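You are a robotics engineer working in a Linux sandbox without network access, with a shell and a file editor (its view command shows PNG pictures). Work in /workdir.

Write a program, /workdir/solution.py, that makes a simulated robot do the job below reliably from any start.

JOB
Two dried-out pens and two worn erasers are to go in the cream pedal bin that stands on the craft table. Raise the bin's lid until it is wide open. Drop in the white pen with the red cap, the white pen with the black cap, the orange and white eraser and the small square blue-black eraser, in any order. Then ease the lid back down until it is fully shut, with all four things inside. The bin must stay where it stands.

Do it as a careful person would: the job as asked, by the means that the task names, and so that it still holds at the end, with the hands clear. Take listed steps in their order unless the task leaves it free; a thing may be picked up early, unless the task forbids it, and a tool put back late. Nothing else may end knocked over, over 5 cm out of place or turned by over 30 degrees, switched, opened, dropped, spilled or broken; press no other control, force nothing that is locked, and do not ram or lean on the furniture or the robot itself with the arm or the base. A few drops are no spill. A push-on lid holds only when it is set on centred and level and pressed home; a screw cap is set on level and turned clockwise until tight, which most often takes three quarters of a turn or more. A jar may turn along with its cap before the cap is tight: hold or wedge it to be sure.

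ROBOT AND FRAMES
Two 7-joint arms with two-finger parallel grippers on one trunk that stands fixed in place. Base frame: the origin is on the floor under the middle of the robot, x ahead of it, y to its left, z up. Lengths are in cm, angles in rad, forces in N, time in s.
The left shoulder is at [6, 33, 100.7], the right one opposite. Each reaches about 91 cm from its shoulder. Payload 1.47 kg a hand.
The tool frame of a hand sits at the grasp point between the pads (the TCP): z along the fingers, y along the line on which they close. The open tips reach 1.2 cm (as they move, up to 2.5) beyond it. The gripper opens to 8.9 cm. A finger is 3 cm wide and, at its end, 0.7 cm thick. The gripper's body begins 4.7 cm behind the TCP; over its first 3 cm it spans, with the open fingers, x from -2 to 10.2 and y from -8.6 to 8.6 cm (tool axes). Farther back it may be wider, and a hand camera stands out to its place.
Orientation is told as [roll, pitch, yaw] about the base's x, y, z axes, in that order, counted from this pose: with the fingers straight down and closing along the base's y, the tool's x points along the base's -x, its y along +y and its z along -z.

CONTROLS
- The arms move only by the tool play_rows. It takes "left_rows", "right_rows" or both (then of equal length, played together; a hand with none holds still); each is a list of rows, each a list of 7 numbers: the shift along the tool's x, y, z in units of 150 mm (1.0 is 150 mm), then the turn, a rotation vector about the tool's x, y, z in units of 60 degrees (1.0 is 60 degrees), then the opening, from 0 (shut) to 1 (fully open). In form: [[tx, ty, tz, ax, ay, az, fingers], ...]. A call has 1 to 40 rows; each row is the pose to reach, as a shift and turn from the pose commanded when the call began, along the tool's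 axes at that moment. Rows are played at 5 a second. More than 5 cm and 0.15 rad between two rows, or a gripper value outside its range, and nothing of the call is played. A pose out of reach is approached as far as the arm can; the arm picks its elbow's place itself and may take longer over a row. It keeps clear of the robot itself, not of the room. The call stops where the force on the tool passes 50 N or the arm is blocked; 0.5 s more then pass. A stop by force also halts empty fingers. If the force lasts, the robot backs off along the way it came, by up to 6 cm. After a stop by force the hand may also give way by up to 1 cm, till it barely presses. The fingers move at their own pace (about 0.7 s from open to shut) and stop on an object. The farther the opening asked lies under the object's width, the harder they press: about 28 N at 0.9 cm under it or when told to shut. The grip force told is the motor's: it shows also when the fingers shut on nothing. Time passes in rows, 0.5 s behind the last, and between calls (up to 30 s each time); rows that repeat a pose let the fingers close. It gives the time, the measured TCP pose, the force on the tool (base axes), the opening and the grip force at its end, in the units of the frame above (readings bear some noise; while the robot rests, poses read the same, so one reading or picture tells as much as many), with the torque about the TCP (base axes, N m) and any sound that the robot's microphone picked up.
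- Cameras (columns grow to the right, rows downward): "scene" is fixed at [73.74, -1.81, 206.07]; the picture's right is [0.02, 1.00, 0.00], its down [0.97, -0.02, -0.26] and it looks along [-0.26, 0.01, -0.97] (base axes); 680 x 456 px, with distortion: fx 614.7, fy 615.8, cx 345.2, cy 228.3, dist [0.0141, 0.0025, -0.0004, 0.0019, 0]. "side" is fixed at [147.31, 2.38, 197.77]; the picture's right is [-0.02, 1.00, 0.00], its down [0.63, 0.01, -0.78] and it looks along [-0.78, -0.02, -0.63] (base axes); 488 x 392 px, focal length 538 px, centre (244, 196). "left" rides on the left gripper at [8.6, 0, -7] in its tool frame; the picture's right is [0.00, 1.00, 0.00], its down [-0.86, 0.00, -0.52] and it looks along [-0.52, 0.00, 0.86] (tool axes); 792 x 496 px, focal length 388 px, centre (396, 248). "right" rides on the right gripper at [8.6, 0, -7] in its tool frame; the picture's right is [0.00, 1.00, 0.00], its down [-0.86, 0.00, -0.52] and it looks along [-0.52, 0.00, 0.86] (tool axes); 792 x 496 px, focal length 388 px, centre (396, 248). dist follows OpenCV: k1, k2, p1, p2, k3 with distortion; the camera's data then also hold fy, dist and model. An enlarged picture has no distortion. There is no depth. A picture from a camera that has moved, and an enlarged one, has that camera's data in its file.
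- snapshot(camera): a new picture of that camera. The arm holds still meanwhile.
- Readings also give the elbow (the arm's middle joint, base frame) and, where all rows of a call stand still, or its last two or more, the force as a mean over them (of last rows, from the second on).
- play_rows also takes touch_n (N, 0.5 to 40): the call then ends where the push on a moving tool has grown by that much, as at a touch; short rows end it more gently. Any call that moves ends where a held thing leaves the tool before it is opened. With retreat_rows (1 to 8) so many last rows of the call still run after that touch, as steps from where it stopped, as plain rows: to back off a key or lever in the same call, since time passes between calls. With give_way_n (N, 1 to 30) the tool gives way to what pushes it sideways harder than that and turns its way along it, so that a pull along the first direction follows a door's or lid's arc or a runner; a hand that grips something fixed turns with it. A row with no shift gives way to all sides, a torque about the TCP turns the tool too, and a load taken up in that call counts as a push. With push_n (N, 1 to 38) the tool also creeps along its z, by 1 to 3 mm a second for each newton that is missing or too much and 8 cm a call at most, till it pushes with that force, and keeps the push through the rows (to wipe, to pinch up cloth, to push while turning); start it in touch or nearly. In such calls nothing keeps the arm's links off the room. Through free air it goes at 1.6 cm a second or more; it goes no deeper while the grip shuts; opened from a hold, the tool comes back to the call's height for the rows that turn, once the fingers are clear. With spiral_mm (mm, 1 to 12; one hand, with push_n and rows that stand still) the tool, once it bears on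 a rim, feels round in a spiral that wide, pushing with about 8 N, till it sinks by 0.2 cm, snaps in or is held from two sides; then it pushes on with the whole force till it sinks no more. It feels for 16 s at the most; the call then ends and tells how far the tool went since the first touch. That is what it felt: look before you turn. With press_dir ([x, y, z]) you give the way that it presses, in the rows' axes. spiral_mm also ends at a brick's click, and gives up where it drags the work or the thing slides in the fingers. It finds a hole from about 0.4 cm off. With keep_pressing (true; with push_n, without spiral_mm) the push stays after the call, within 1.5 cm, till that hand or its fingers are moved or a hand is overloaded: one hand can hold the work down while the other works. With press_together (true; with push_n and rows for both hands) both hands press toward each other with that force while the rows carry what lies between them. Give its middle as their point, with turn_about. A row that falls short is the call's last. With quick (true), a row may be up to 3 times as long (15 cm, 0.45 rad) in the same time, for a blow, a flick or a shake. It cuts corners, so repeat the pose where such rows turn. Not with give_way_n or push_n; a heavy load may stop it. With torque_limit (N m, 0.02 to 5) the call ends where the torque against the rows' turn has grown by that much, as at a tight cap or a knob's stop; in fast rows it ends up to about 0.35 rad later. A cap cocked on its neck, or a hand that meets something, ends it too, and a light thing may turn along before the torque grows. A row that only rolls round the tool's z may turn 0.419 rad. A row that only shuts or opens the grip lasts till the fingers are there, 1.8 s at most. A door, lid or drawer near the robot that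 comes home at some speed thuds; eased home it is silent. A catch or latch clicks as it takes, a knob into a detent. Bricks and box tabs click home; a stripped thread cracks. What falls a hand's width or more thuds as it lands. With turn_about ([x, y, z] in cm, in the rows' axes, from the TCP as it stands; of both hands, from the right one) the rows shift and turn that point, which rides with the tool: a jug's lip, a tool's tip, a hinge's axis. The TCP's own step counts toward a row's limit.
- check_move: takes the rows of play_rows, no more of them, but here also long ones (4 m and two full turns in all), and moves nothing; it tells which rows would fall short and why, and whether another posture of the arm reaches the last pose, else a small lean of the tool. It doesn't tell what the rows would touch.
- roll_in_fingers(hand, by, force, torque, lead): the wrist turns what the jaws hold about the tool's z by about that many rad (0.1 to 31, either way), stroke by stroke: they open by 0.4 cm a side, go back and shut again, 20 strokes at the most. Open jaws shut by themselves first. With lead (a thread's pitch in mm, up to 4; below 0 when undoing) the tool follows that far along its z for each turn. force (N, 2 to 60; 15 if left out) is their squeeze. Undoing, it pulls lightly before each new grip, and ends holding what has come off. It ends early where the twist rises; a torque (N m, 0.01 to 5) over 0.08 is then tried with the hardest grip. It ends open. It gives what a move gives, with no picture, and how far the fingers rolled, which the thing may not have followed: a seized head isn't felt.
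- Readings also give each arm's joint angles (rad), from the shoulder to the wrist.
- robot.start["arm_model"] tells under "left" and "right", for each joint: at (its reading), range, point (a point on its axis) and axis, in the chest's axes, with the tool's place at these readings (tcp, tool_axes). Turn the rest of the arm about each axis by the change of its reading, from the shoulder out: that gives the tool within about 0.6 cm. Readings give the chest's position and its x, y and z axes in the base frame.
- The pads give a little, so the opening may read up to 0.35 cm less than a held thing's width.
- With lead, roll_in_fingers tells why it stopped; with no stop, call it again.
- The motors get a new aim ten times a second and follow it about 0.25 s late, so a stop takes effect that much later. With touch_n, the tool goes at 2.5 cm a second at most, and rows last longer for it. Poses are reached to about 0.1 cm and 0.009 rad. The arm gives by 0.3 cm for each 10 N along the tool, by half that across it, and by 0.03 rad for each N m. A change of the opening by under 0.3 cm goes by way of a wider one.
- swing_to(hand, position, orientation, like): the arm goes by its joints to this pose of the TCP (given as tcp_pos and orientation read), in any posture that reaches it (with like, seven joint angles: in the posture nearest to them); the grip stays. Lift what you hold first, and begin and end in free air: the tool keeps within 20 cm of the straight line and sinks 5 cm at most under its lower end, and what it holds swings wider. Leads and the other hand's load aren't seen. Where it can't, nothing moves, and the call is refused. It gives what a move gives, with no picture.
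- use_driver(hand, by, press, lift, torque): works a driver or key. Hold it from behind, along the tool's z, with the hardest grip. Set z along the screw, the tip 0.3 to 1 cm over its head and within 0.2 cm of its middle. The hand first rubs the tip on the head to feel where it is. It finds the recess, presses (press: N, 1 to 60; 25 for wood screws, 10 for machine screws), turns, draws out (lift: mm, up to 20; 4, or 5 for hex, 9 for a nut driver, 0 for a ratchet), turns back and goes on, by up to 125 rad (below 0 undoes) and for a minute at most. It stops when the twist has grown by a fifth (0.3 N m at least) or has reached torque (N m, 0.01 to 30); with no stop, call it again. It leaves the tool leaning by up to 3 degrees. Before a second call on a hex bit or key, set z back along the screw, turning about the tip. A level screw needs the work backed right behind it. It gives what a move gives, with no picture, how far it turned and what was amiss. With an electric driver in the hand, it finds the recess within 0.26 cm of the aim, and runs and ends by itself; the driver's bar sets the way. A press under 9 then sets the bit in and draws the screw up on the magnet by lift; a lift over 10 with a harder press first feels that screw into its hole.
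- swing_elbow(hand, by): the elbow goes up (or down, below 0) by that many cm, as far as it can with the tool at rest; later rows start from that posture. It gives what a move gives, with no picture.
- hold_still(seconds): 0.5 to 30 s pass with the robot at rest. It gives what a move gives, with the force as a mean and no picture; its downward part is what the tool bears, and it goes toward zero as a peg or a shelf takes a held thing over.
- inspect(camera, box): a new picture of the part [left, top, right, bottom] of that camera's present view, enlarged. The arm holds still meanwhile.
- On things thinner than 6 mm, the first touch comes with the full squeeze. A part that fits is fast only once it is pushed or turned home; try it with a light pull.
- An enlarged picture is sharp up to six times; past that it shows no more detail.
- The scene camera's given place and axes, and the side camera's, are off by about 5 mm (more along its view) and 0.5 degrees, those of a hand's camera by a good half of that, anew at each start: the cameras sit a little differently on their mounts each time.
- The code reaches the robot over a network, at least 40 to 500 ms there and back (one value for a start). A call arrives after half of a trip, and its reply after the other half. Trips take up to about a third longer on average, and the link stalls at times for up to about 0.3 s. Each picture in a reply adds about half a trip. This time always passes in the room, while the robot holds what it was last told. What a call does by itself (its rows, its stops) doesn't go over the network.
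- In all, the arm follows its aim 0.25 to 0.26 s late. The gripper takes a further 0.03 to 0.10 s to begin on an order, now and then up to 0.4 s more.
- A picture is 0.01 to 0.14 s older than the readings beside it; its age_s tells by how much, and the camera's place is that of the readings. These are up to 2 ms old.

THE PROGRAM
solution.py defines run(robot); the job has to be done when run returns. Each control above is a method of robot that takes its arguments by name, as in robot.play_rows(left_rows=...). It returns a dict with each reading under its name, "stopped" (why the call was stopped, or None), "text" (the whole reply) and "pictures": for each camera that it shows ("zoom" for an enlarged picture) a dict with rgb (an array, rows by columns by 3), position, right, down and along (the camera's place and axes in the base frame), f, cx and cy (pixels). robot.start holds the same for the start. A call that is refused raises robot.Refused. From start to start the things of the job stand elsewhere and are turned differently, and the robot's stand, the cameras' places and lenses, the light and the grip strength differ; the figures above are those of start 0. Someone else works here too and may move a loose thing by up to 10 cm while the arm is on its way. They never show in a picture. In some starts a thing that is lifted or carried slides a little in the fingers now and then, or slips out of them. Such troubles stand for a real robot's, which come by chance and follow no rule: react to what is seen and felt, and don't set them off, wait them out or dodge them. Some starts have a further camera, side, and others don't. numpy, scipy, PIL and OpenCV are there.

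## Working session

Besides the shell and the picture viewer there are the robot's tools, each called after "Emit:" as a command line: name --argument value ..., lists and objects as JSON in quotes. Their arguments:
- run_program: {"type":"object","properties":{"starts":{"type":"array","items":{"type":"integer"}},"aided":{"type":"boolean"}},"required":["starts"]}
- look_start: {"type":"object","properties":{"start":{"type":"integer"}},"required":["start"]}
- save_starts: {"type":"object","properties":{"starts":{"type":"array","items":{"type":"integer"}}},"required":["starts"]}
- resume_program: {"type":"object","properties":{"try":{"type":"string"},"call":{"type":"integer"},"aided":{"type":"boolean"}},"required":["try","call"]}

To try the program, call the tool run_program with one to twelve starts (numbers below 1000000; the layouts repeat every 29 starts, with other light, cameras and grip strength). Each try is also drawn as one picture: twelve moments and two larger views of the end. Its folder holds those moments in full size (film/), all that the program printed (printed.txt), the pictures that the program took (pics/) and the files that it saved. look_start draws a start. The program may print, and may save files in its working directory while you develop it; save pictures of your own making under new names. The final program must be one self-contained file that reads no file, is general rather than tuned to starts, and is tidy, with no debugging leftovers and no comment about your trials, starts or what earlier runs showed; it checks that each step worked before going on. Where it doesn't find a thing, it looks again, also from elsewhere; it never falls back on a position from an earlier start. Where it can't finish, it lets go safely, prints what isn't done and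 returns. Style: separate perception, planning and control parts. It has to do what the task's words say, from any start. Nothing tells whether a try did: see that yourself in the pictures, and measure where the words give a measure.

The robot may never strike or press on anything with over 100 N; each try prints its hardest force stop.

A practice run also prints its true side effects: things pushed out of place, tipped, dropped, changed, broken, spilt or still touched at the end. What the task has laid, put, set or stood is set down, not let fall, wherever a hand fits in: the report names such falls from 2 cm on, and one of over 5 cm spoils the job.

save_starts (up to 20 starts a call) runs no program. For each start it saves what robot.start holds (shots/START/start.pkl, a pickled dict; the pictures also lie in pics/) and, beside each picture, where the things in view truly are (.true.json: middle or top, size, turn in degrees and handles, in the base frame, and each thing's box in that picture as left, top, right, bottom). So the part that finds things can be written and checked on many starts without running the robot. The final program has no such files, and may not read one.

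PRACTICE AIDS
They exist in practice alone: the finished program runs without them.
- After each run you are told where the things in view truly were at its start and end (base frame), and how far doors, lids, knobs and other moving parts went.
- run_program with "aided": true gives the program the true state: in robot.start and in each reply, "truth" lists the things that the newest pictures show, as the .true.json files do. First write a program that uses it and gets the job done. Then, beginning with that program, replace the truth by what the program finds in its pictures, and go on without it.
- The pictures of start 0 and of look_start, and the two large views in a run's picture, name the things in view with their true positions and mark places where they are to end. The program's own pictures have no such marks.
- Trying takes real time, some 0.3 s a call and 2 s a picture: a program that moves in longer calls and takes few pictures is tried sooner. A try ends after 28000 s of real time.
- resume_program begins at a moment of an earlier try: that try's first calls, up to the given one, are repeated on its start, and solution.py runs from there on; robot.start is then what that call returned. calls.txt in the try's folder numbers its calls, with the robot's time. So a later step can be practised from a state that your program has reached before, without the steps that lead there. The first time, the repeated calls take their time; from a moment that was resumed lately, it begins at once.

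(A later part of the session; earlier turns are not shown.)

```bash
cd /workdir && cat dev/trace.py dev/x_slip.py dev/x_onto.py dev/x_slipdata.py dev/x_ontodata.py dev/t_f1.py dev/t_f2.py dev/t_t3.py dev/t_t3s.py dev/tr.py dev/lib.py; cat /tmp/t3_before.txt
```

```text
# ---------------- development trace ----------------
import pickle, time, traceback
_D={'data':[],'t':0}
def _wrap(cls,name,after):
    f=getattr(cls,name)
    def g(self,*a,**k):
        r=f(self,*a,**k); after(self,r,*a,**k); return r
    setattr(cls,name,g)
def _p(*a): print(*a,end=' ')
def _arr(s,r,hand,reply,position,axes):
    _D['t']=reply['t']
    if not r: _p('\n  NOTARR t=%.0f'%reply['t'],hand,reply['stopped'],(s.pose(hand)[0]-position).round(1),reply[hand+'_contact_force'],'w%.2f'%s.opening(hand))
    for w in ('thud','click','crack'):
        if w in reply['text']: _p('<%s>'%w)
    _D['keys']=list(reply)
_wrap(Driver,'_arrived',_arr)
def _vw(s,r,camera,picture):
    p=dict(picture); p['rgb']=cv2.imencode('.png',p['rgb'])[1]
    _D['data'].append((_D['t'],camera,p,{k:v for k,v in s.readings.items() if k.startswith(HANDS)},r.position,_D.get('bin')))
_wrap(Driver,'_view',_vw)
def _ms(s,r,views): b=s.pilot.bin; _D['bin']=(b.x,b.y,b.yaw,b.lid); _p('BIN %.2f %.2f yaw %.1f (+90: %.1f) n=%d'%(b.x,b.y,np.degrees(b.yaw),np.degrees(wrapped(b.yaw+np.pi/2)),len(_D['data'])))
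_wrap(LidWork,'measure',_ms)
_wrap(LidWork,'_follow_arc',lambda s,r,plan,a,b:_p('\nARC',plan.hand,'c%.1f'%plan.cost,'%.0f>%.0f'%tuple(np.degrees([a,r])),'t=%.0f'%_D['t']))
def _st(s,r,goal): b=s.pilot.bin; _D['bin']=(b.x,b.y,b.yaw,b.lid)
_wrap(LidWork,'set_to',_st)
_wrap(LidWork,'has_moved',lambda s,r: r and _p('BINMOVED'))
_wrap(Pilot,'travel',lambda s,r,hand,goal,keep=None: r or _p('NOTRAVEL',hand,keep is not None))
_wrap(Pilot,'plans',lambda s,r,planner,*a: r or _p('NOPLAN',planner.__name__))
_wrap(Pilot,'look_at',lambda s,r,target,*a:_p('L(%.0f,%.0f)'%tuple(target[:2])+('' if r else 'X')))
_wrap(Pilot,'look_from_afar',lambda s,r:_p('AFAR'))
def _T(t): return t and '(%.1f %.1f %.0f s%.2f%s)'%(t.x,t.y,np.degrees(wrapped(t.yaw)),t.score,'' if t.kind in KINDS else ' EDGE')
_wrap(Collector,'_locate',lambda s,r,kind:_p('\n'+kind.name.replace('pen with the ','')[:6],'t=%.0f'%_D['t'],_T(r)))
_wrap(Sightings,'confirm',lambda s,r,thing,table:_p(_T(r) if not r or r.distance(thing)>1 or r.kind not in KINDS else '%.1f/s%.2f'%(r.distance(thing),r.score)))
_wrap(Collector,'_grip',lambda s,r,plan,t:_p(plan.hand[0],'c%.1f q%d[%s]'%(plan.cost,plan.grasp.quarter%2,','.join('%d'%x for x in plan.grasp.shape*9.99)),'w%.2f'%s.driver.opening(plan.hand) if r else 'NOGRIP'))
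_wrap(Collector,'_carry',lambda s,r,plan,t: r or _p('NOTIN',s.sightings.last_places[t.kind.name].round(0)))
_lw=lid_way_is_clear
def lid_way_is_clear(*a):
    r=_lw(*a); r or _p('LIDWAY'); return r
_la=lid_angle
def lid_angle(*a):
    r=_la(*a); _p('seen %.0f'%np.degrees(r)); return r
_run=run
def run(robot):
    try: _run(robot)
    except Exception: traceback.print_exc(); print(traceback.format_exc())
    pickle.dump(_D['data'],open('trace.pkl','wb')); print('cpu %.0f t %.0f'%(time.process_time(),_D['t']))

_bp=bent_pose
def bent_pose(*a):
    _p('BEND'); return _bp(*a)


# ---- experiment: let go of the load at a random moment of the carry, and record pictures with the truth
_S={'left':None,'count':{},'rng':None,'truth':[],'slips':[]}
_NAMES={'pen with the red cap':'red fine liner','pen with the black cap':'black fine liner','orange and white eraser':'eraser','blue-black eraser':'navy eraser block'}
SLIPS=2
_carry0=Collector._carry
def _carry(self,plan,thing):
    if _S['rng'] is None: _S['rng']=np.random.default_rng(int(thing.x*1e4))
    n=_S['count'][thing.kind.name]=_S['count'].get(thing.kind.name,0)+1
    _S['left']=int(_S['rng'].integers(4,45)) if n<=SLIPS else None
    _S['hand']=plan.hand; _S['open']=plan.grasp.opening; _S['slipped']=None
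    r=_carry0(self,plan,thing); _S['left']=None
    if _S['slipped'] is not None: after_slip(self,thing,_S['slipped'])
    return r
Collector._carry=_carry
_play0=Driver.play
def _play(self,hand,poses,openings=None,touch=None):
    if _S['left'] is None or hand!=_S['hand'] or openings is not None: return _play0(self,hand,poses,openings,touch)
    k=_S['left']
    if k>=len(poses):
        _S['left']-=len(poses); return _play0(self,hand,poses,openings,touch)
    _S['left']=None
    part=list(poses[:k+3]); part+=[part[-1]]*(k+3-len(part))
    _play0(self,hand,part,[0.]*k+[_S['open']]*3)
    _S['slipped']=self.pose(hand)[0]
    _play0(self,hand,[self.aim[hand]]*4,0.)
    return False
Driver.play=_play
def _look(self,camera):
    reply=self.robot.snapshot(camera=camera); _S['truth'].append((len(_D['data']),reply.get('truth')))
    return self._view(camera,reply['pictures'][camera])
Driver.look=_look
def _true(kind,since):
    for i,T in _S['truth'][::-1]:
        for t in T or []:
            if i>=since and t['name']==_NAMES[kind.name]: return np.array(t['centre'])


# ---- experiment: let go of the load over other things
def _carry(self,plan,thing):
    pilot,driver,hand,grasp=self.pilot,self.driver,plan.hand,plan.grasp
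    if _S['rng'] is None: _S['rng']=np.random.default_rng(int(thing.x*1e4))
    rng=_S['rng']
    n=_S['count'][thing.kind.name]=_S['count'].get(thing.kind.name,0)+1
    if n>1: return _carry0(self,plan,thing)
    pilot.loads[hand]=grasp.load(thing); driver.line(hand,*grasp.pose(thing,grasp.entry_back))
    M=TableMap(driver.first_views[len(driver.fixed_cameras)-1],replace(pilot.bin,lid=0.),self.front)
    view=driver.first_views[len(driver.fixed_cameras)-1]
    col=read(view.colour,view.project(np.dstack([M.places,np.full(M.places.shape[:2],TABLE_Z)])))@COLOUR_AXES
    ok=(M.seen>0)&(M.places[...,0]>self.front+4)
    ref=np.median(col[ok],0); odd=cv2.blur(((np.linalg.norm((col-ref)[...,1:],axis=-1)>.4)&ok).astype(np.float32),(21,21))>.75
    P=M.places[odd]; d=np.linalg.norm(P-pilot.bin.foot[:2],axis=1); P=P[(d>17)&(d<50)&(P[:,0]<80)&(np.abs(P[:,1])<55)]
    for p in P[rng.permutation(len(P))[:40]]:
        ax=turn(UP*rng.uniform(-3,3,(20,1)))@FINGERS_DOWN; sp=pilot.space(hand)
        q,_=postures_for(sp.arm,driver.joints(hand),np.tile([*p,TABLE_Z+21],(20,1)),ax,rng,3)
        if not len(q): continue
        q=q[(sp.clearance(q)>2.6)&(sp.arm.agility(q)>.06)]
        if len(q) and pilot.travel(hand,q[posture_cost(sp.arm,q,driver.joints(hand)).argmin()]):
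            pos,axes=driver.aim[hand]; driver.line(hand,pos-UP*12,axes,touch=4); driver.grip(hand,grasp.opening,rows=4); driver.line(hand,pos,axes)
            self._note_fall(hand,thing); after_slip(self,thing,pos); return False
    _S['lost']=thing.kind.name; driver.grip(hand,grasp.opening,rows=4); self._note_fall(hand,thing); return False
Collector._carry=_carry
_put0=Collector.put_in
def _put(self,kind):
    if not _S.get('before'): _S['before']=1; self.pilot.look_from_afar()
    if kind.name in _S.setdefault('skip',set()): return True
    r=_put0(self,kind); _S['skip'].add(kind.name); return r
Collector.put_in=_put
def after_slip(self,thing,place):
    first=len(_D['data']); pilot=self.pilot
    for v in pilot.look_from_afar(): self.sightings.take_in(self._map(v))
    c=_true(thing.kind,first); at=place if c is None else c
    inbin=np.hypot(*(at-pilot.bin.foot)[:2])<12
    if not inbin and (c is None or c[2]>70):
        out=np.arctan2(*(at-pilot.bin.foot)[1::-1]); tgt=np.array([*at[:2],TABLE_Z])
        for side in ((-1.2,1.2,0) if not self.sightings.sure(thing.kind) or (c is not None and c[2]>76.8) else ()):
            v=pilot.look_at(tgt,30.,out+side)
            if v: self.sightings.take_in(self._map(v,tgt))
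        c=_true(thing.kind,first)
    s=self.sightings.sure(thing.kind)
    _S['slips'].append((thing.kind.name,first,len(_D['data']),place,c))
    _p('\nSLIP',thing.kind.name[-12:],'from',thing.middle[:2].round(0),'at',place.round(0),'to',c,'BIN' if inbin else '',_T(s),'\n')
    if not s or c is None or c[2]>77.3: _S['lost']=thing.kind.name
_loc0=Collector._locate
Collector._locate=lambda s,kind: None if _S.get('lost')==kind.name else _loc0(s,kind)
Sightings.likely=lambda s,kind: None
_set0=LidWork.set_to
LidWork.set_to=lambda s,goal: goal and _set0(s,goal)
_q=_p
def _p(*a):
    if a and 'SLIP' in str(a[0]): print(*[str(x).strip() for x in a])
_run2=run
def run(robot):
    _run2(robot); pickle.dump((_S['truth'],_S['slips']),open('truth.pkl','wb'))
def after_slip(self,thing,place):
    first=len(_D['data']); pilot=self.pilot
    pilot.look_from_afar()
    c=_true(thing.kind,first); at=place if c is None else c
    out=np.arctan2(*(at-pilot.bin.foot)[1::-1]); tgt=np.array([*at[:2],TABLE_Z])
    for side,dist in ((-1.2,32.),(1.2,32.),(0,27.)): pilot.look_at(tgt,dist,out+side)
    c=_true(thing.kind,first)
    _S['slips'].append((thing.kind.name,first,len(_D['data']),place,c))
    _p('\nSLIP',thing.kind.name[-12:],'at',place.round(0),'to',c,len(_D['data'])-first)
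    _S['lost']=thing.kind.name
"""ClutterMap on the dropped things."""
from sl import *
import time
def cases(pattern):
    for run in sorted(glob.glob('/workdir/runs/'+pattern)):
        run=os.path.basename(run)
        for s in slips(run):
            if s['c'] is None or s['c'][2]<76 or np.hypot(*(s['c']-s['bin'].foot)[:2])<12.5: continue
            D=s['D']; fixed=[e for e in D if e[2] in('side','scene') and e[1]>0]; cams=[e[2] for e in D[:4] if e[2] in('side','scene')]
            k=len(cams); before=[e[3] for e in fixed[1:1+k]]
            prev=[e for e in fixed[1:] if e[0]<s['a']]; before=[e[3] for e in prev[-k:]]
            s['odds']=change_odds(before,[e[3] for e in D[s['a']:s['a']+k]],s['bin']); s['front']=front(int(run.split('start')[1])%29)
            T=dict(s['T']); t=T[NAMES[s['kind'].name]]; s['true']=np.array(t['centre'])
            cap=T.get(NAMES[s['kind'].name]+' cap')
            if cap: s['true']=s['true']+.35*unit(np.array(cap['centre'])-s['true'])
            yield s
def found(s,i,cls):
    _,t,c,v,b,R=s['D'][i]; near=s['true'] if c in HANDS else None
    M=ClutterMap(v,b,s['front'],near,s['odds']) if cls else TableMap(v,b,s['front'],near)
    F=sorted((f for k in {s['kind'],s['kind'].on_edge()} for f in M.find(k)),key=lambda f:-f.score)
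    tol=1.5 if c in HANDS else 4
    def off(f):
        u=unit(s['true']-v.position); d=f.middle-s['true']; return np.linalg.norm(d-u*(d@u))
    hit=[f for f in F if off(f)<tol]; fal=[f for f in F if f not in hit and not(hit and hit[0].covers(f) and hit[0].score>f.score)]
    return M,hit and hit[0],fal and fal[0],M.shows(Thing(s['kind'],*s['true'][:2],hit[0].yaw if hit else 0,1,None))
if __name__=='__main__':
    part=int(sys.argv[1]); t0=time.time(); n=0
    for j,s in enumerate(cases(sys.argv[2])):
        if j%2!=part: continue
        out=[]
        for i in range(s['a'],s['b']):
            M,h,f,vis=found(s,i,1); n+=1; c=s['D'][i][2]
            if vis<.8 and not h: out.append('%s  -  f%.2f'%(c[:2],f.score if f else 0)); continue
            out.append('%s %.2f f%.2f'%(c[:2],h.score if h else 0,f.score if f else 0)+(' e%.1f z%+.1f'%(np.hypot(*(h.middle-s['true'])[:2]),h.middle[2]-s['true'][2]) if h and c in HANDS else ''))
        print('%2d %s #%2d %-3s z%.1f'%(j,s['run'][9:].ljust(2),s['a'],s['kind'].name.replace('pen with the ','')[:3],s['true'][2]-76.6),' | '.join(out),flush=True)
    print('99 time',(time.time()-t0)/n)
from t_f1 import *
C=list(cases(sys.argv[1])); ims=[];L=[]
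for j in map(int,sys.argv[2:]):
    s=C[j]
    for i in (list(range(s['a'],s['b']))*2)[:5]:
        M,h,f,vis=found(s,i,1); v=s['D'][i][3]; p=v.project(s['true']).astype(int); r=int(9*v.scale(s['true'])); Z=300/(2*r)
        im=cv2.copyMakeBorder(show(v.colour),r,r,r,r,0)[max(p[1],0):p[1]+2*r,max(p[0],0):p[0]+2*r]
        im=cv2.resize(im,(300,300),interpolation=cv2.INTER_CUBIC) if im.size else np.zeros((300,300,3),np.uint8)
        for t,col in((h,(0,255,0)),(f,(0,255,255))):
            if t:
                k=t.kind; c=t.middle+np.array([[a*k.length/2,b*k.width/2,0] for a,b in((1,1),(1,-1),(-1,-1),(-1,1))])@turn(UP*t.yaw).T
                P=((v.project(c)-p+r+.5)*Z).astype(np.int32); cv2.polylines(im,[P],True,col,1); cv2.putText(im,'%.2f'%t.score,tuple(map(int,P[0])),0,.6,col,2)
        ims.append(im); L.append('%d #%d %s'%(j,i,s['D'][i][2]))
cv2.imwrite('/workdir/view/tr.png',mont(ims,5,1,L))
from lib import *
import time,pickle
part=int(sys.argv[1]); out=[]; t0=time.time(); n=0
SH=list(KINDS)+[KINDS[2].on_edge(),KINDS[3].on_edge()]
for id,tag,c,v,T,b in all_views(starts=range(part,40,2),runs=RUNS[part::2]):
    o=v.position+v.axes[:,2]*(TABLE_Z-v.position[2])/v.axes[2,2]
    s=int(id[1:] if tag=='start' else id.split('start')[1])
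    M=TableMap(v,b,front(s),o if tag in('entry','look') else None); n+=1
    TT=[true_thing(k,T) for k in KINDS]
    for j,k in enumerate(SH):
        t=true_thing(k,T); F=M.find(k); vis=0
        if t: vis=M.shows(t)
        hit=[f for f in F if t and np.linalg.norm(f.middle-t.middle)<3]; fal=[f for f in F if f not in hit and not any(x and x.covers(f) for x in TT)]
        out.append(dict(id=id,tag=tag,c=c,k=j,vis=vis,t=t and (t.x,t.y,t.yaw),hit=hit and (hit[0].x,hit[0].y,hit[0].yaw,hit[0].score),fal=fal and (fal[0].x,fal[0].y,fal[0].yaw,fal[0].score),n=n,scale=t and v.scale(t.middle)))
pickle.dump(out,open(f'/tmp/t3_{part}.pkl','wb')); print(n,(time.time()-t0)/n)
import pickle,numpy as np,collections
O=sum((pickle.load(open(f'/tmp/t3_{p}.pkl','rb')) for p in(0,1)),[])
wrap=lambda a,p:(a+p/2)%p-p/2
grp=lambda o:'near' if o['tag'] in('entry','look') else 'hand' if o['c'] in('left','right') else o['c']
for k in range(6):
  for g in('near','hand','scene','zoom','side'):
    S=[o for o in O if o['k']==k and grp(o)==g]; V=[o for o in S if o['vis']>.95]; H=[o for o in V if o['hit']]
    sc=[o['hit'][3] if o['hit'] else 0 for o in V]; fa=[o['fal'][3] if o['fal'] else 0 for o in S]
    e=[np.hypot(o['hit'][0]-o['t'][0],o['hit'][1]-o['t'][1]) for o in H]; a=[abs(np.degrees(wrap(o['hit'][2]-o['t'][2],np.pi/2 if k==3 else 2*np.pi))) for o in H]
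    P=lambda x,q,f='%.2f':' '.join(f%z for z in np.percentile(x,q))
    print(k,g.ljust(5),'%3d'%len(V),'true',P(sc,[0,3,10,50]),'| false',P(fa,[50,90,97,100]),'| err',P(e,[50,90,100]),'| yaw',P(a,[50,90,100],'%.0f'))
from lib import *
def trace(run):
    """yields index, time, camera, view, bin"""
    D=pickle.load(open(f'/workdir/runs/{run}/trace.pkl','rb')); s=int(run.split('start')[1]); st=shot(s%29)[0]; out=[]
    for i,(t,c,p,R,pos,b) in enumerate(D):
        p=dict(p); p['rgb']=cv2.imdecode(p['rgb'],1); RR=dict(st); RR.update(R)
        v=mkview(p,RR); v.position=pos; out.append((i,t,c,v,Bin(*b) if b else Bin(*bin_of(shot(s%29)[1])),RR))
    return out
def draw(v,things,clutter=True):
    im=show(v.colour).copy(); im[v.open<.5]=(im[v.open<.5]*.6+[60,0,0]).astype(np.uint8)
    for f in things:
        k=f.kind; c=f.middle+np.array([[a*k.length/2,b*k.width/2,0] for a,b in((1,1),(1,-1),(-1,-1),(-1,1))])@turn(UP*f.yaw).T
        P=v.project(c).astype(np.int32); cv2.polylines(im,[P],True,(0,255,255),1); cv2.putText(im,'%s %.2f'%(k.name.replace('pen with the ','')[:5],f.score),tuple(map(int,P[0])),0,.6,(0,255,255),2)
        if clutter:
            for p in v.project(np.c_[f.clutter,np.full(len(f.clutter),TABLE_Z+.6)]).astype(int): cv2.circle(im,tuple(map(int,p)),2,(0,255,0),-1)
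    return im
def sheet(run,idx,kinds,out='/workdir/view/tr.png',cols=3,scale=.6,least=.15):
    ims=[];L=[]
    for r,ii in ([(run,idx)] if isinstance(run,str) else zip(run,idx)):
      for i,t,c,v,b,R in trace(r):
        if i not in ii: continue
        o=v.position+v.axes[:,2]*(TABLE_Z-v.position[2])/v.axes[2,2]
        M=TableMap(v,b,front(int(r.split('start')[1])%29),o if c in HANDS and t>0 else None)
        ims.append(draw(v,[f for k in kinds for f in M.find(k) if f.score>least])); L.append('%s #%d t%.0f %s'%(r[4:],i,t,c))
    cv2.imwrite(out,mont(ims,cols,scale,L))
if __name__=='__main__':
    for r in sys.argv[1:]: print(r,[(i,round(t),c[:2]) for i,t,c,*_ in trace(r)])
import sys,os; sys.path.insert(0,'/workdir/dev'); sys.path.insert(0,'/workdir')
import glob
exec(''.join(open(f).read() for f in sorted(glob.glob(os.environ.get('SRC','/workdir/src')+'/[a-e]*.py'))))
from data import *
from mont import mont
def robot_spheres(R):
    rows=[]
    for h in HANDS:
        C,r=Arm(R,h).spheres(np.array(R[h+'_joint angles']),hand_spheres(R[h+'_gripper_width'])); rows.append(np.c_[C[0],r])
    return np.vstack(rows)
def mkview(p,R): return View(p,robot_spheres(R))
def wrap(a,p=2*np.pi): return (a+p/2)%p-p/2
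NAMES={'pen with the red cap':'red fine liner','pen with the black cap':'black fine liner','orange and white eraser':'eraser','blue-black eraser':'navy eraser block'}
def true_thing(k,T):
    t=T.get(NAMES[k.name])
    if t is None or t['centre'][2]>77.2 or np.hypot(*(np.array(t['centre'])-T['pedal bin']['centre'])[:2])<12: return None
    if k.is_pen:
        cap=T.get(NAMES[k.name]+' cap'); c=np.array(t['centre'])
        yaw=np.pi/2 if cap is None else np.arctan2(*(np.array(cap['centre'])-c)[1::-1])
        return Thing(k,*(c+.35*heading(yaw))[:2],yaw,1.,np.zeros((0,2)))
    return Thing(k,*t['centre'][:2],np.radians(t['yaw']),1.,np.zeros((0,2)))
def tool(R,h): return np.array(R[h+'_tcp_pos']),Rotation.from_euler('xyz',R[h+'_orientation']).as_matrix()@FINGERS_DOWN
@functools.lru_cache(None)
def cam_err(s,h):
    st=shot(s)[0]; return camera_error(mkview(st['pictures'][h],st),*tool(st,h))
def calview(s,c,p,R):
    v=mkview(p,R)
    if c in HANDS: v.position=v.position+tool(R,c)[1]@cam_err(s,c)
    return v
def show(col): return (np.exp(col)-4).clip(0,255).astype(np.uint8)[:,:,::-1]
def all_views(tags=('start','tile','entry','look','after','tab'),starts=range(40),runs=RUNS):
    """yields id, tag, camera, view, truth, bin"""
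    if 'start' in tags:
        for s in starts:
            st,T=shot(s)
            for c in st['pictures']: yield f's{s}','start',c,calview(s,c,st['pictures'][c],st),T,Bin(*bin_of(T))
    for r in runs:
        s=int(r.split('start')[1])
        for e in entries(r,[t for t in tags if t!='start'] or ['none']):
            yield r,e[0],e[1],calview(s,e[1],e[2],e[4]),e[3],Bin(*bin_of(e[3]),np.radians(e[3]['pedal bin lid']['now']))
@functools.lru_cache(None)
def front(s):
    st,T=shot(s); return table_front([calview(s,c,p,st) for c,p in st['pictures'].items()],Bin(*bin_of(T)))
0 near   26 true 0.85 0.90 0.94 1.00 | false 0.00 0.00 0.01 0.16 | err 0.17 0.32 0.44 | yaw 0 1 1
0 hand   52 true 0.67 0.87 0.96 1.00 | false 0.00 0.18 0.21 0.24 | err 0.24 0.43 0.99 | yaw 0 1 1
0 scene  46 true 0.78 0.88 0.93 0.98 | false 0.14 0.25 0.25 0.25 | err 1.12 1.55 1.89 | yaw 1 1 1
0 zoom   14 true 0.86 0.89 0.94 1.00 | false 0.00 0.16 0.19 0.22 | err 1.19 1.35 1.57 | yaw 0 1 2
0 side   30 true 0.00 0.30 0.63 0.94 | false 0.00 0.16 0.24 0.25 | err 0.52 1.04 1.33 | yaw 1 2 3
1 near   22 true 0.78 0.78 0.80 0.96 | false 0.17 0.27 0.36 0.41 | err 0.27 0.47 0.60 | yaw 0 1 1
1 hand   46 true 0.83 0.94 1.00 1.00 | false 0.31 0.36 0.39 0.43 | err 0.26 0.46 0.63 | yaw 1 1 2
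1 scene  38 true 0.87 0.91 0.94 0.99 | false 0.24 0.30 0.33 0.34 | err 0.76 1.24 1.56 | yaw 1 2 2
1 zoom    9 true 0.93 0.93 0.94 0.98 | false 0.21 0.26 0.30 0.34 | err 1.03 1.29 1.90 | yaw 1 2 2
1 side   24 true 0.33 0.55 0.73 0.93 | false 0.27 0.36 0.44 0.56 | err 0.53 0.91 1.12 | yaw 2 3 3
2 near   29 true 0.82 0.85 0.93 1.00 | false 0.00 0.09 0.20 0.27 | err 0.25 0.59 0.74 | yaw 1 2 3
2 hand   56 true 0.71 0.80 0.89 1.00 | false 0.16 0.28 0.32 0.36 | err 0.28 0.56 0.96 | yaw 2 4 9
2 scene  44 true 0.74 0.75 0.90 0.99 | false 0.14 0.27 0.30 0.32 | err 1.07 1.48 1.94 | yaw 2 3 5
2 zoom   10 true 0.77 0.79 0.84 0.98 | false 0.00 0.18 0.22 0.26 | err 1.12 1.28 1.48 | yaw 2 3 3
2 side   31 true 0.39 0.64 0.84 0.98 | false 0.13 0.34 0.41 0.49 | err 0.55 1.00 1.50 | yaw 3 6 8
3 near   37 true 0.61 0.67 0.70 0.85 | false 0.00 0.14 0.23 0.33 | err 0.16 0.26 0.40 | yaw 1 2 3
3 hand   54 true 0.48 0.53 0.65 0.82 | false 0.21 0.30 0.31 0.51 | err 0.25 0.43 0.79 | yaw 1 2 3
3 scene  50 true 0.47 0.51 0.57 0.76 | false 0.22 0.30 0.34 0.38 | err 0.90 1.37 1.83 | yaw 1 2 3
3 zoom   13 true 0.65 0.65 0.66 0.85 | false 0.11 0.21 0.26 0.35 | err 1.03 1.17 1.80 | yaw 1 1 1
3 side   39 true 0.37 0.48 0.72 0.86 | false 0.22 0.38 0.41 0.45 | err 0.52 0.92 1.41 | yaw 1 2 3
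4 near   32 true 0.24 0.42 0.46 0.60 | false 0.00 0.12 0.22 0.29 | err 0.15 0.59 0.95 | yaw 2 7 18
4 hand   57 true 0.38 0.42 0.47 0.75 | false 0.20 0.28 0.31 0.40 | err 0.27 0.53 1.08 | yaw 2 7 11
4 scene  44 true 0.00 0.34 0.39 0.61 | false 0.15 0.29 0.32 0.38 | err 0.96 1.58 1.95 | yaw 2 4 6
4 zoom   10 true 0.44 0.46 0.50 0.57 | false 0.00 0.18 0.24 0.29 | err 1.04 1.30 1.58 | yaw 2 3 4
4 side   32 true 0.44 0.45 0.54 0.71 | false 0.16 0.29 0.32 0.34 | err 0.58 0.94 1.31 | yaw 2 6 12
5 near   39 true 0.00 0.02 0.30 0.51 | false 0.10 0.21 0.28 0.47 | err 0.34 0.83 1.69 | yaw 90 178 179
5 hand   57 true 0.00 0.00 0.29 0.44 | false 0.27 0.38 0.39 0.42 | err 0.40 0.84 1.70 | yaw 88 177 179
5 scene  51 true 0.00 0.00 0.00 0.00 | false 0.37 0.42 0.43 0.47 | err 1.05 1.35 1.54 | yaw 87 126 178
5 zoom   13 true 0.00 0.06 0.18 0.28 | false 0.12 0.37 0.44 0.45 | err 1.04 1.33 1.77 | yaw 91 179 179
5 side   40 true 0.24 0.26 0.36 0.62 | false 0.34 0.47 0.50 0.59 | err 0.67 1.30 1.57 | yaw 86 170 179
```

```bash
cd /workdir/dev && export OMP_NUM_THREADS=1 && (python t_t3.py 0 & python t_t3.py 1; wait) && python t_t3s.py > /tmp/t3_after.txt; sed -n '16,30p' /tmp/t3_after.txt; cat sl.py
```

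```text
171 1.0816580496336285
179 1.0888769706534274
3 near   37 true 0.57 0.67 0.71 0.86 | false 0.00 0.16 0.21 0.27 | err 0.16 0.27 0.38 | yaw 1 1 3
3 hand   54 true 0.48 0.54 0.66 0.83 | false 0.20 0.29 0.31 0.48 | err 0.27 0.44 0.78 | yaw 1 2 3
3 scene  50 true 0.46 0.51 0.57 0.78 | false 0.22 0.28 0.35 0.35 | err 0.90 1.36 1.83 | yaw 1 2 3
3 zoom   13 true 0.66 0.66 0.67 0.87 | false 0.11 0.21 0.26 0.36 | err 1.02 1.18 1.80 | yaw 0 1 2
3 side   39 true 0.37 0.46 0.71 0.86 | false 0.22 0.36 0.41 0.45 | err 0.51 0.93 1.40 | yaw 1 2 4
4 near   32 true 0.24 0.48 0.55 0.66 | false 0.00 0.11 0.23 0.29 | err 0.15 0.60 1.09 | yaw 1 4 18
4 hand   57 true 0.40 0.43 0.47 0.74 | false 0.20 0.27 0.31 0.40 | err 0.29 0.56 1.10 | yaw 2 7 11
4 scene  44 true 0.00 0.33 0.39 0.61 | false 0.16 0.30 0.33 0.42 | err 0.96 1.56 1.96 | yaw 2 3 6
4 zoom   10 true 0.44 0.46 0.51 0.56 | false 0.00 0.18 0.24 0.29 | err 1.03 1.31 1.57 | yaw 2 3 3
4 side   32 true 0.45 0.46 0.54 0.71 | false 0.16 0.29 0.34 0.34 | err 0.59 0.93 1.32 | yaw 2 6 13
5 near   39 true 0.00 0.16 0.27 0.51 | false 0.12 0.22 0.35 0.48 | err 0.40 0.88 1.81 | yaw 90 177 179
5 hand   57 true 0.00 0.00 0.17 0.46 | false 0.30 0.41 0.44 0.52 | err 0.43 0.85 1.72 | yaw 88 178 180
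5 scene  51 true 0.00 0.00 0.00 0.00 | false 0.40 0.45 0.49 0.51 | err 1.02 1.38 1.50 | yaw 88 127 177
5 zoom   13 true 0.00 0.07 0.21 0.29 | false 0.13 0.41 0.48 0.48 | err 1.05 1.35 1.77 | yaw 91 179 180
5 side   40 true 0.25 0.26 0.41 0.65 | false 0.38 0.50 0.54 0.61 | err 0.69 1.31 1.61 | yaw 46 170 179
from tr import *
def slips(run):
    """yields dict(kind, views before, views after, truth)"""
    TR,S=pickle.load(open(f'/workdir/runs/{run}/truth.pkl','rb')); D=trace(run); TR=dict(TR)
    for name,a,b,place,c in S:
        k=next(k for k in KINDS if k.name==name); T={}
        for i in range(a,b):
            for t in TR.get(i) or []: T[t['name']]=t
        yield dict(run=run,kind=k,a=a,b=b,place=place,c=c,T=T,D=D,bin=D[a][4])
if __name__=='__main__':
    ims=[];L=[]
    for run,n in (('035_start0',1),('035_start7',1),('035_start8',3),('035_start9',0),('035_start5',2),('035_start6',5)):
        s=list(slips(run))[n]
        for i in (list(range(s['a'],s['b']))*3)[:5]:
            v=s['D'][i][3]; p=v.project(s['c']).astype(int); r=int(14*v.scale(s['c']))
            im=cv2.copyMakeBorder(show(v.colour),r,r,r,r,0)[max(p[1],0):p[1]+2*r,max(p[0],0):p[0]+2*r]
            ims.append(cv2.resize(im,(300,300),interpolation=cv2.INTER_CUBIC)); L.append('%s #%d %s'%(run[4:],i,s['D'][i][2]))
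    cv2.imwrite('/workdir/view/tr.png',mont(ims,5,.8,L))
```

```bash
cd /workdir && cat src/d_plan.py
```

```text
SAFE_Z = TABLE_Z + 17.0   # over all that stands on the table, except the bin
TABLE_FRONT = 22.0        # the table begins no nearer than this
SIDE_LIMIT = 72.0         # the arms stay this near to the robot's middle, clear of the walls
MAST = np.array([-8.0, 0.0])
MAST_HEAD = np.array([-7.0, 0.0, 154.0])
RANGE_MARGIN = 0.12
TRAVEL_CLEARANCE = 2.5


def corner_distance(*excess):
    """Signed distance to a body, from how far a point lies outside each pair of its faces."""
    outside = np.sqrt(sum(np.maximum(e, 0) ** 2 for e in excess))
    return outside + np.minimum(np.maximum.reduce(excess), 0)


def box_distance(points, low, high):
    return corner_distance(*(np.maximum(a - points[..., i], points[..., i] - b)
                             for i, (a, b) in enumerate(zip(low, high))))


def bin_distance(bin_, points):
    """Distance to the bin's wall, pedal, lid and tab."""
    local = (points - bin_.foot) @ bin_.axes
    radius = np.hypot(local[..., 0], local[..., 1])
    wall = corner_distance(np.abs(radius - BIN_RADIUS + 0.6) - 0.6, points[..., 2] - RIM_Z)
    pedal = box_distance(local, (BIN_RADIUS - 1, -PEDAL_HALF_WIDTH, 0),
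                         (PEDAL_END, PEDAL_HALF_WIDTH, PEDAL_Z - TABLE_Z))
    local = (points - bin_.hinge) @ bin_.lid_axes() - [BIN_RADIUS, 0, 0]
    beyond, height = np.hypot(local[..., 0], local[..., 1]) - BIN_RADIUS, local[..., 2]
    lid = np.maximum(corner_distance(beyond, np.abs(height - LID_HEIGHT / 2) - LID_HEIGHT / 2),
                     (beyond + height - 1.5) / np.sqrt(2))
    tab = box_distance(local, (BIN_RADIUS - 1, -TAB_HALF_WIDTH, -0.1), (TAB_END, TAB_HALF_WIDTH, 0.5))
    return np.minimum.reduce([wall, pedal, lid, tab])


def sphere_gaps(centres, radii, others, other_radii):
    """Gaps (N, S, T) between the spheres (N, S, 3) and the spheres (T, 3) or (N, T, 3)."""
    squares = ((centres ** 2).sum(-1)[..., None] + (others ** 2).sum(-1)[..., None, :]
               - 2 * centres @ np.swapaxes(others, -1, -2))
    return np.sqrt(np.maximum(squares, 0)) - radii[:, None] - other_radii


@dataclass(frozen=True)
class Space:
    """What one arm has to keep clear of, and the shape of its hand meanwhile."""
    arm: Arm
    bin: Bin
    other_arm: np.ndarray         # as from Arm.hull
    hand: np.ndarray              # as from hand_spheres
    hand_floor: float = SAFE_Z    # the hand stays above this height

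    def clearance(self, q):
        """Least gap to anything, for each posture."""
        centres, radii = self.arm.spheres(q, self.hand)
        link = np.r_[self.arm.link, np.full(len(self.hand), 6)]
        own = [sphere_gaps(centres[:, far], radii[far], centres[:, near], radii[near]).min((1, 2))
               for far, near in ((link >= 4, link <= 1), (link == 6, (link == 2) | (link == 3)))]
        centres, radii, link = centres[:, link > 0], radii[link > 0], link[link > 0]
        floor = np.select([link == 6, link == 5], [self.hand_floor, min(SAFE_Z, self.hand_floor + 14)], SAFE_Z)
        gaps = np.minimum.reduce([
            bin_distance(self.bin, centres),
            corner_distance(TABLE_FRONT - centres[..., 0], centres[..., 2] - floor) + TRAVEL_CLEARANCE,
            centres[..., 2] - np.minimum(floor, TABLE_Z + 6.0) + TRAVEL_CLEARANCE,
            SIDE_LIMIT - np.abs(centres[..., 1]) + TRAVEL_CLEARANCE,
            np.linalg.norm(centres[..., :2] - MAST, axis=-1) - 5.0,
            np.linalg.norm(centres - MAST_HEAD, axis=-1) - 12.0]) - radii
        other = sphere_gaps(centres, radii, self.other_arm[:, :3], self.other_arm[:, 3]).min((1, 2), initial=np.inf) - 1.0
        return np.minimum.reduce([gaps.min(1), other, own[0] + 0.5, own[1] + 1.5])


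def posture_cost(arm, q, now):
    """Prefers little joint motion, and postures with the elbow high and room left in every joint."""
    weights = np.array([1.0, 1.5, 1.0, 1.0, 0.7, 0.7, 0.4])
    return (np.linalg.norm((q - now) * weights, axis=-1) + 6 * np.maximum(0, 0.45 - arm.range_left(q))
            + 0.1 * np.maximum(0, arm.elbow(q)[1] - 4.0))


def postures_for(arm, now, positions, axes, rng, tries):
    """Postures that reach the poses, from varied first guesses, and the index of each one's pose."""
    index = np.repeat(np.arange(len(positions)), tries)
    spread = np.tile(np.linspace(0.0, 1.4, tries), len(positions))[:, None]
    guesses = np.where(rng.random((len(index), 1)) < 0.5, now, arm.rest)
    guesses = guesses + spread * rng.normal(size=guesses.shape)
    guesses[:, 6] = rng.uniform(-2.5, 2.5, len(index))
    margin = RANGE_MARGIN + 0.1
    guesses = np.clip(guesses, arm.low + margin, arm.high - margin)
    q, reached = arm.solve(guesses, positions[index], axes[index], steps=30, margin=margin)
    return q[reached], index[reached]


def track(arm, q, positions, axes):
    """One step of a row move as the arm would make it; also whether it goes well."""
    after, reached = arm.solve(q, positions, axes, steps=4)
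    return after, reached & (np.abs(after - q).max(1) < 0.35) & (arm.range_left(after) > RANGE_MARGIN)


def joint_line(start, goal, step=0.04):
    count = int(np.abs(goal - start).max() / step) + 2
    return np.linspace(start, goal, count)


def plan_travel(space, start, goal, rng, keep=None):
    """Closely spaced postures on a clear way from start to goal, or None. `keep` vets postures too."""
    corners = plan_corners(space, start, goal, rng, keep)
    return corners and list(np.vstack([joint_line(a, b)[1:] for a, b in zip(corners, corners[1:])]))


def plan_corners(space, start, goal, rng, keep):
    """Corners of a clear path by the joints, found by growing a random tree from either end."""
    arm, ends = space.arm, np.array([start, goal])
    gap_at_ends, agility_at_ends = space.clearance(ends), arm.agility(ends)

    def free(a, b):
        line = joint_line(a, b)
        from_ends = np.linalg.norm(line[:, None] - ends, axis=-1)
        gap = np.minimum(TRAVEL_CLEARANCE, (gap_at_ends - 0.3 + 2.0 * from_ends).min(1))
        agility = np.minimum(0.05, (0.7 * agility_at_ends + 0.02 * from_ends).min(1))
        return ((arm.agility(line) >= agility).all() and (space.clearance(line) >= gap).all()
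                and (keep is None or keep(line).all()))

    if free(start, goal):
        return [start, goal]
    trees = [([start], [None]), ([goal], [None])]
    for attempt in range(900):
        (nodes, parents), (far_nodes, far_parents) = trees[attempt % 2], trees[1 - attempt % 2]
        aim = start + rng.random() * (goal - start) + rng.normal(size=7) * (0.3 + attempt / 600)
        aim = np.clip(aim, arm.low + RANGE_MARGIN, arm.high - RANGE_MARGIN)
        near = int(np.linalg.norm(np.array(nodes) - aim, axis=1).argmin())
        step = aim - nodes[near]
        new = nodes[near] + step * min(1.0, rng.uniform(0.2, 1.0) / np.linalg.norm(step))
        if not free(nodes[near], new):
            continue
        nodes.append(new)
        parents.append(near)
        meet = int(np.linalg.norm(np.array(far_nodes) - new, axis=1).argmin())
        if free(new, far_nodes[meet]):
            path = branch(nodes, parents, len(nodes) - 1)[::-1] + branch(far_nodes, far_parents, meet)
            return shorten(path if attempt % 2 == 0 else path[::-1], free, rng)
    return None


def branch(nodes, parents, index):
    """The nodes from this one back to the tree's root."""
    path = []
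    while index is not None:
        path.append(nodes[index])
        index = parents[index]
    return path


def shorten(path, free, rng):
    """Drops needless corners and draws the others toward the straight way."""
    for _ in range(40):
        if len(path) == 2:
            break
        i = rng.integers(1, len(path) - 1)
        before, after = path[i - 1], path[i + 1]
        drawn = path[i] + rng.uniform(0.2, 0.7) * ((before + after) / 2 - path[i]) * (rng.random(7) < 0.6)
        if free(before, after):
            del path[i]
        elif free(before, drawn) and free(drawn, after):
            path[i] = drawn
    return path


def bent_pose(space, q):
    """A tool pose close by in which a stretched arm is bent again, and clear of things."""
    arm, (position, axes) = space.arm, space.arm.pose(q)
    places = position + 2.0 * np.array(list(product((-1, 0, 1), repeat=3)))
    bent, reached = arm.solve(np.tile(q + 0.5 * np.eye(7)[3], (len(places), 1)), places, axes)
    merit = np.minimum(arm.agility(bent) / 0.07, space.clearance(bent) / 2.0)
    return places[np.where(reached, merit, -np.inf).argmax()], axes[0]


def stretch_by_rows(space, q, path):
    """How many postures of the path the arm can follow by its tool poses alone.

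    The arm places its elbow itself, so it strays from the path and has to be set right at times."""
    arm, path, followed = space.arm, np.array(path), []
    for position, axes in zip(*arm.pose(path)):
        q, _ = arm.solve(q, position, axes, steps=4)
        followed.append(q[0])
    followed = np.array(followed)
    sound = ((arm.apart(followed, path) < 7.0) & (np.abs(followed - path).max(1) < 0.8)
             & (arm.range_left(followed) > np.minimum(RANGE_MARGIN, arm.range_left(path)) - 0.06)
             & (space.clearance(followed) > np.minimum(1.5, space.clearance(path) - 0.8)))
    return len(path) if sound.all() else int(sound.argmin())


# ---- The lid ---------------------------------------------------------------------------
# The fingers are set loosely round the tab, as a fork: they guide the lid but cannot drag the
# bin. A fork's shape is (azimuth, slant): how far round from the tab's front the hand comes,
# with the side as its sign, and how far it points out of the lid's plane.

FORK_PLAY = 0.9           # of the tab between the fingers
FORK_SPARE = 1.5          # more opening while the fingers come and go
FORK_BITE = 2.2           # how far the fingers reach past the tab's side edge
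FORK_LID_GAP = 0.7        # between the fingers and the lid's edge
FORK_BACK_OFF = 7.0       # from the tab, where the hand comes and goes
FORK_PINCH = -0.4         # in place of the play, where the tab must not rattle
CREEP_FROM, CREEP_TO = np.radians([4.0, -0.1])     # the last of the lid's way down, which it goes very slowly
LID_STATIONS = ([(LID_OPEN, FORK_BACK_OFF), (LID_OPEN, FORK_BACK_OFF / 2)]
                + [(angle, 0.0) for angle in np.linspace(LID_OPEN, 0, 19)]
                + [(0.0, FORK_BACK_OFF / 2), (0.0, FORK_BACK_OFF)])
NO_WAY = 100.0


def usable_shapes(shapes, side):
    """The nearest shapes from this side in which both fingers have a good hold of the tab."""
    azimuth = np.clip(shapes[:, 0] * side, np.radians(25), np.radians(118))
    most = np.interp(azimuth, np.radians([50, 70, 85]), np.radians([0, 15, 42]))
    return np.column_stack([azimuth * side, np.clip(shapes[:, 1], -most, most)])


def fork_opening(slant, play=FORK_PLAY):
    return (FORK_BITE * np.tan(np.abs(slant)) + TAB_THICKNESS + play) / np.cos(slant)


def fork_poses(bin_, shapes, angle, back=0.0):
    """Tool poses of forks (N, 2) round the tab at this angle of the lid, or drawn `back` from it."""
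    azimuth, slant = np.atleast_2d(shapes).T
    side, opening = np.sign(azimuth)[:, None], fork_opening(slant)
    level = -heading(azimuth)
    outward = side * heading(azimuth - np.pi / 2)
    z = level * np.cos(slant)[:, None] + UP * np.sin(slant)[:, None]
    lead = (opening / 2 * np.sin(np.abs(slant)))[:, None]
    tips = lead * level + np.column_stack([0 * slant, (TAB_HALF_WIDTH - FORK_BITE) * np.sin(azimuth),
                                           TAB_RISE + FORK_BITE / 2 * np.tan(slant)])
    ahead = lead + FINGER_THICKNESS * np.sin(np.abs(slant))[:, None]
    inner_edge = ((tips + ahead * level - FINGER_HALF_WIDTH * outward)[:, None]
                  - np.linspace(0, 8, 17)[:, None] * level[:, None])
    clear = np.sqrt((BIN_RADIUS + FORK_LID_GAP) ** 2 - inner_edge[..., 1] ** 2)
    tips[:, 0] += (clear - inner_edge[..., 0]).max(1) + BIN_RADIUS + 0.2 * back
    lid = bin_.lid_axes(angle)
    positions = bin_.hinge + (tips - (tip_reach(opening)[:, None] + back) * z) @ lid.T
    return positions, lid @ np.stack([outward, np.cross(z, outward), z], -1)


@dataclass(frozen=True)
class LidPlan:
    cost: float
    hand: str
    shut_shape: np.ndarray
    open_shape: np.ndarray
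    posture: np.ndarray   # beside the tab, before the fingers go round it

    def shape(self, angle):
        return self.shut_shape + np.clip(angle / LID_OPEN, 0, 1) * (self.open_shape - self.shut_shape)

    def pose(self, bin_, angle, back=0.0):
        positions, axes = fork_poses(bin_, self.shape(angle), angle, back)
        return positions[0], axes[0]

    def opening(self, angle, play=FORK_PLAY):
        return float(fork_opening(self.shape(angle)[1], play))


def rate_lid_ways(space, now, raising, at_top, shut_shapes, open_shapes):
    """Follows each way down the arc. Gives its cost and the posture that it begins in."""
    arm, hand = space.arm, hand_spheres(3.0, fingers=False)
    q, alive = at_top.copy(), np.arange(len(at_top))
    cost, worst = np.zeros(len(q)), np.full((len(q), 3), np.inf)
    for passed, (angle, back) in enumerate(LID_STATIONS):
        shapes = shut_shapes[alive] + angle / LID_OPEN * (open_shapes[alive] - shut_shapes[alive])
        here, good = track(arm, q[alive], *fork_poses(space.bin, shapes, angle, back))
        gap = replace(space, bin=replace(space.bin, lid=angle), hand=hand).clearance(here)
        q[alive] = here
        worst[alive] = np.minimum(worst[alive], np.column_stack([gap, arm.range_left(here), arm.agility(here)]))
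        good &= (worst[alive, 0] > 0.4) & (worst[alive, 2] > 0.025)
        cost[alive[~good]] = NO_WAY + 3 * (len(LID_STATIONS) - passed)
        alive = alive[good]
        if not len(alive):
            break
    first = q if raising else at_top
    cost += (0.3 * posture_cost(arm, first, now) + 5 * shut_shapes[:, 1] ** 2 + 4 * open_shapes[:, 1] ** 2
             + np.abs(open_shapes - shut_shapes).sum(1) + np.maximum(0, [1.3, 0.4, 0.07] - worst) @ [4, 10, 60])
    return cost, first


def plan_lid(space, now, raising, rng):
    """Ways for this arm to guide the lid through its whole arc, the best first.

    Random ways are rated, and the best ones are varied and rated again for a few rounds."""
    arm, plans = space.arm, []

    def random_shapes(side):
        return usable_shapes(rng.normal([1.55, 0.0], [0.45, 0.4], (len(side), 2))
                             * np.column_stack([side, np.ones(len(side))]), side)

    shapes = random_shapes(np.repeat([-1, 1], 200))
    q, index = postures_for(arm, now, *fork_poses(space.bin, shapes, *LID_STATIONS[0]), rng, tries=5)
    if not len(q):
        return []
    draws = rng.integers(len(q), size=1200)
    q, open_shapes = q[draws], shapes[index[draws]]
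    shut_shapes = random_shapes(np.sign(open_shapes[:, 0]))
    for _ in range(7):
        cost, first = rate_lid_ways(space, now, raising, q, shut_shapes, open_shapes)
        order = np.argsort(cost)[:40]
        plans += [LidPlan(cost[i], arm.hand, shut_shapes[i], open_shapes[i], first[i])
                  for i in order if cost[i] < NO_WAY]
        if cost.min() < 1.5:
            break
        parents = np.repeat(order, 8)
        spread = np.tile(np.linspace(0, 1, 8), len(order))[:, None]
        side = np.sign(open_shapes[parents, 0])
        shut_shapes = usable_shapes(shut_shapes[parents] + 0.25 * spread * rng.normal(size=(len(side), 2)), side)
        open_shapes = usable_shapes(open_shapes[parents] + 0.12 * spread * rng.normal(size=(len(side), 2)), side)
        q, _ = arm.solve(q[parents] + 0.35 * spread * rng.normal(size=(len(side), 7)),
                         *fork_poses(space.bin, open_shapes, *LID_STATIONS[0]), steps=15, margin=RANGE_MARGIN + 0.1)
    return sorted(plans, key=lambda plan: plan.cost)


def lid_way_is_clear(space, q, plan, raising):
    """Whether the arm can follow the plan from the posture that it has really come to."""
    arm, hand = space.arm, hand_spheres(3.0, fingers=False)
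    for angle, back in LID_STATIONS[::-1] if raising else LID_STATIONS:
        q, reached = arm.solve(q, *plan.pose(space.bin, angle, back), steps=6)
        gap = replace(space, bin=replace(space.bin, lid=angle), hand=hand).clearance(q)
        if not (reached & (gap > 0.0) & (arm.range_left(q) > 0.04)).all():
            return False
    return True
```

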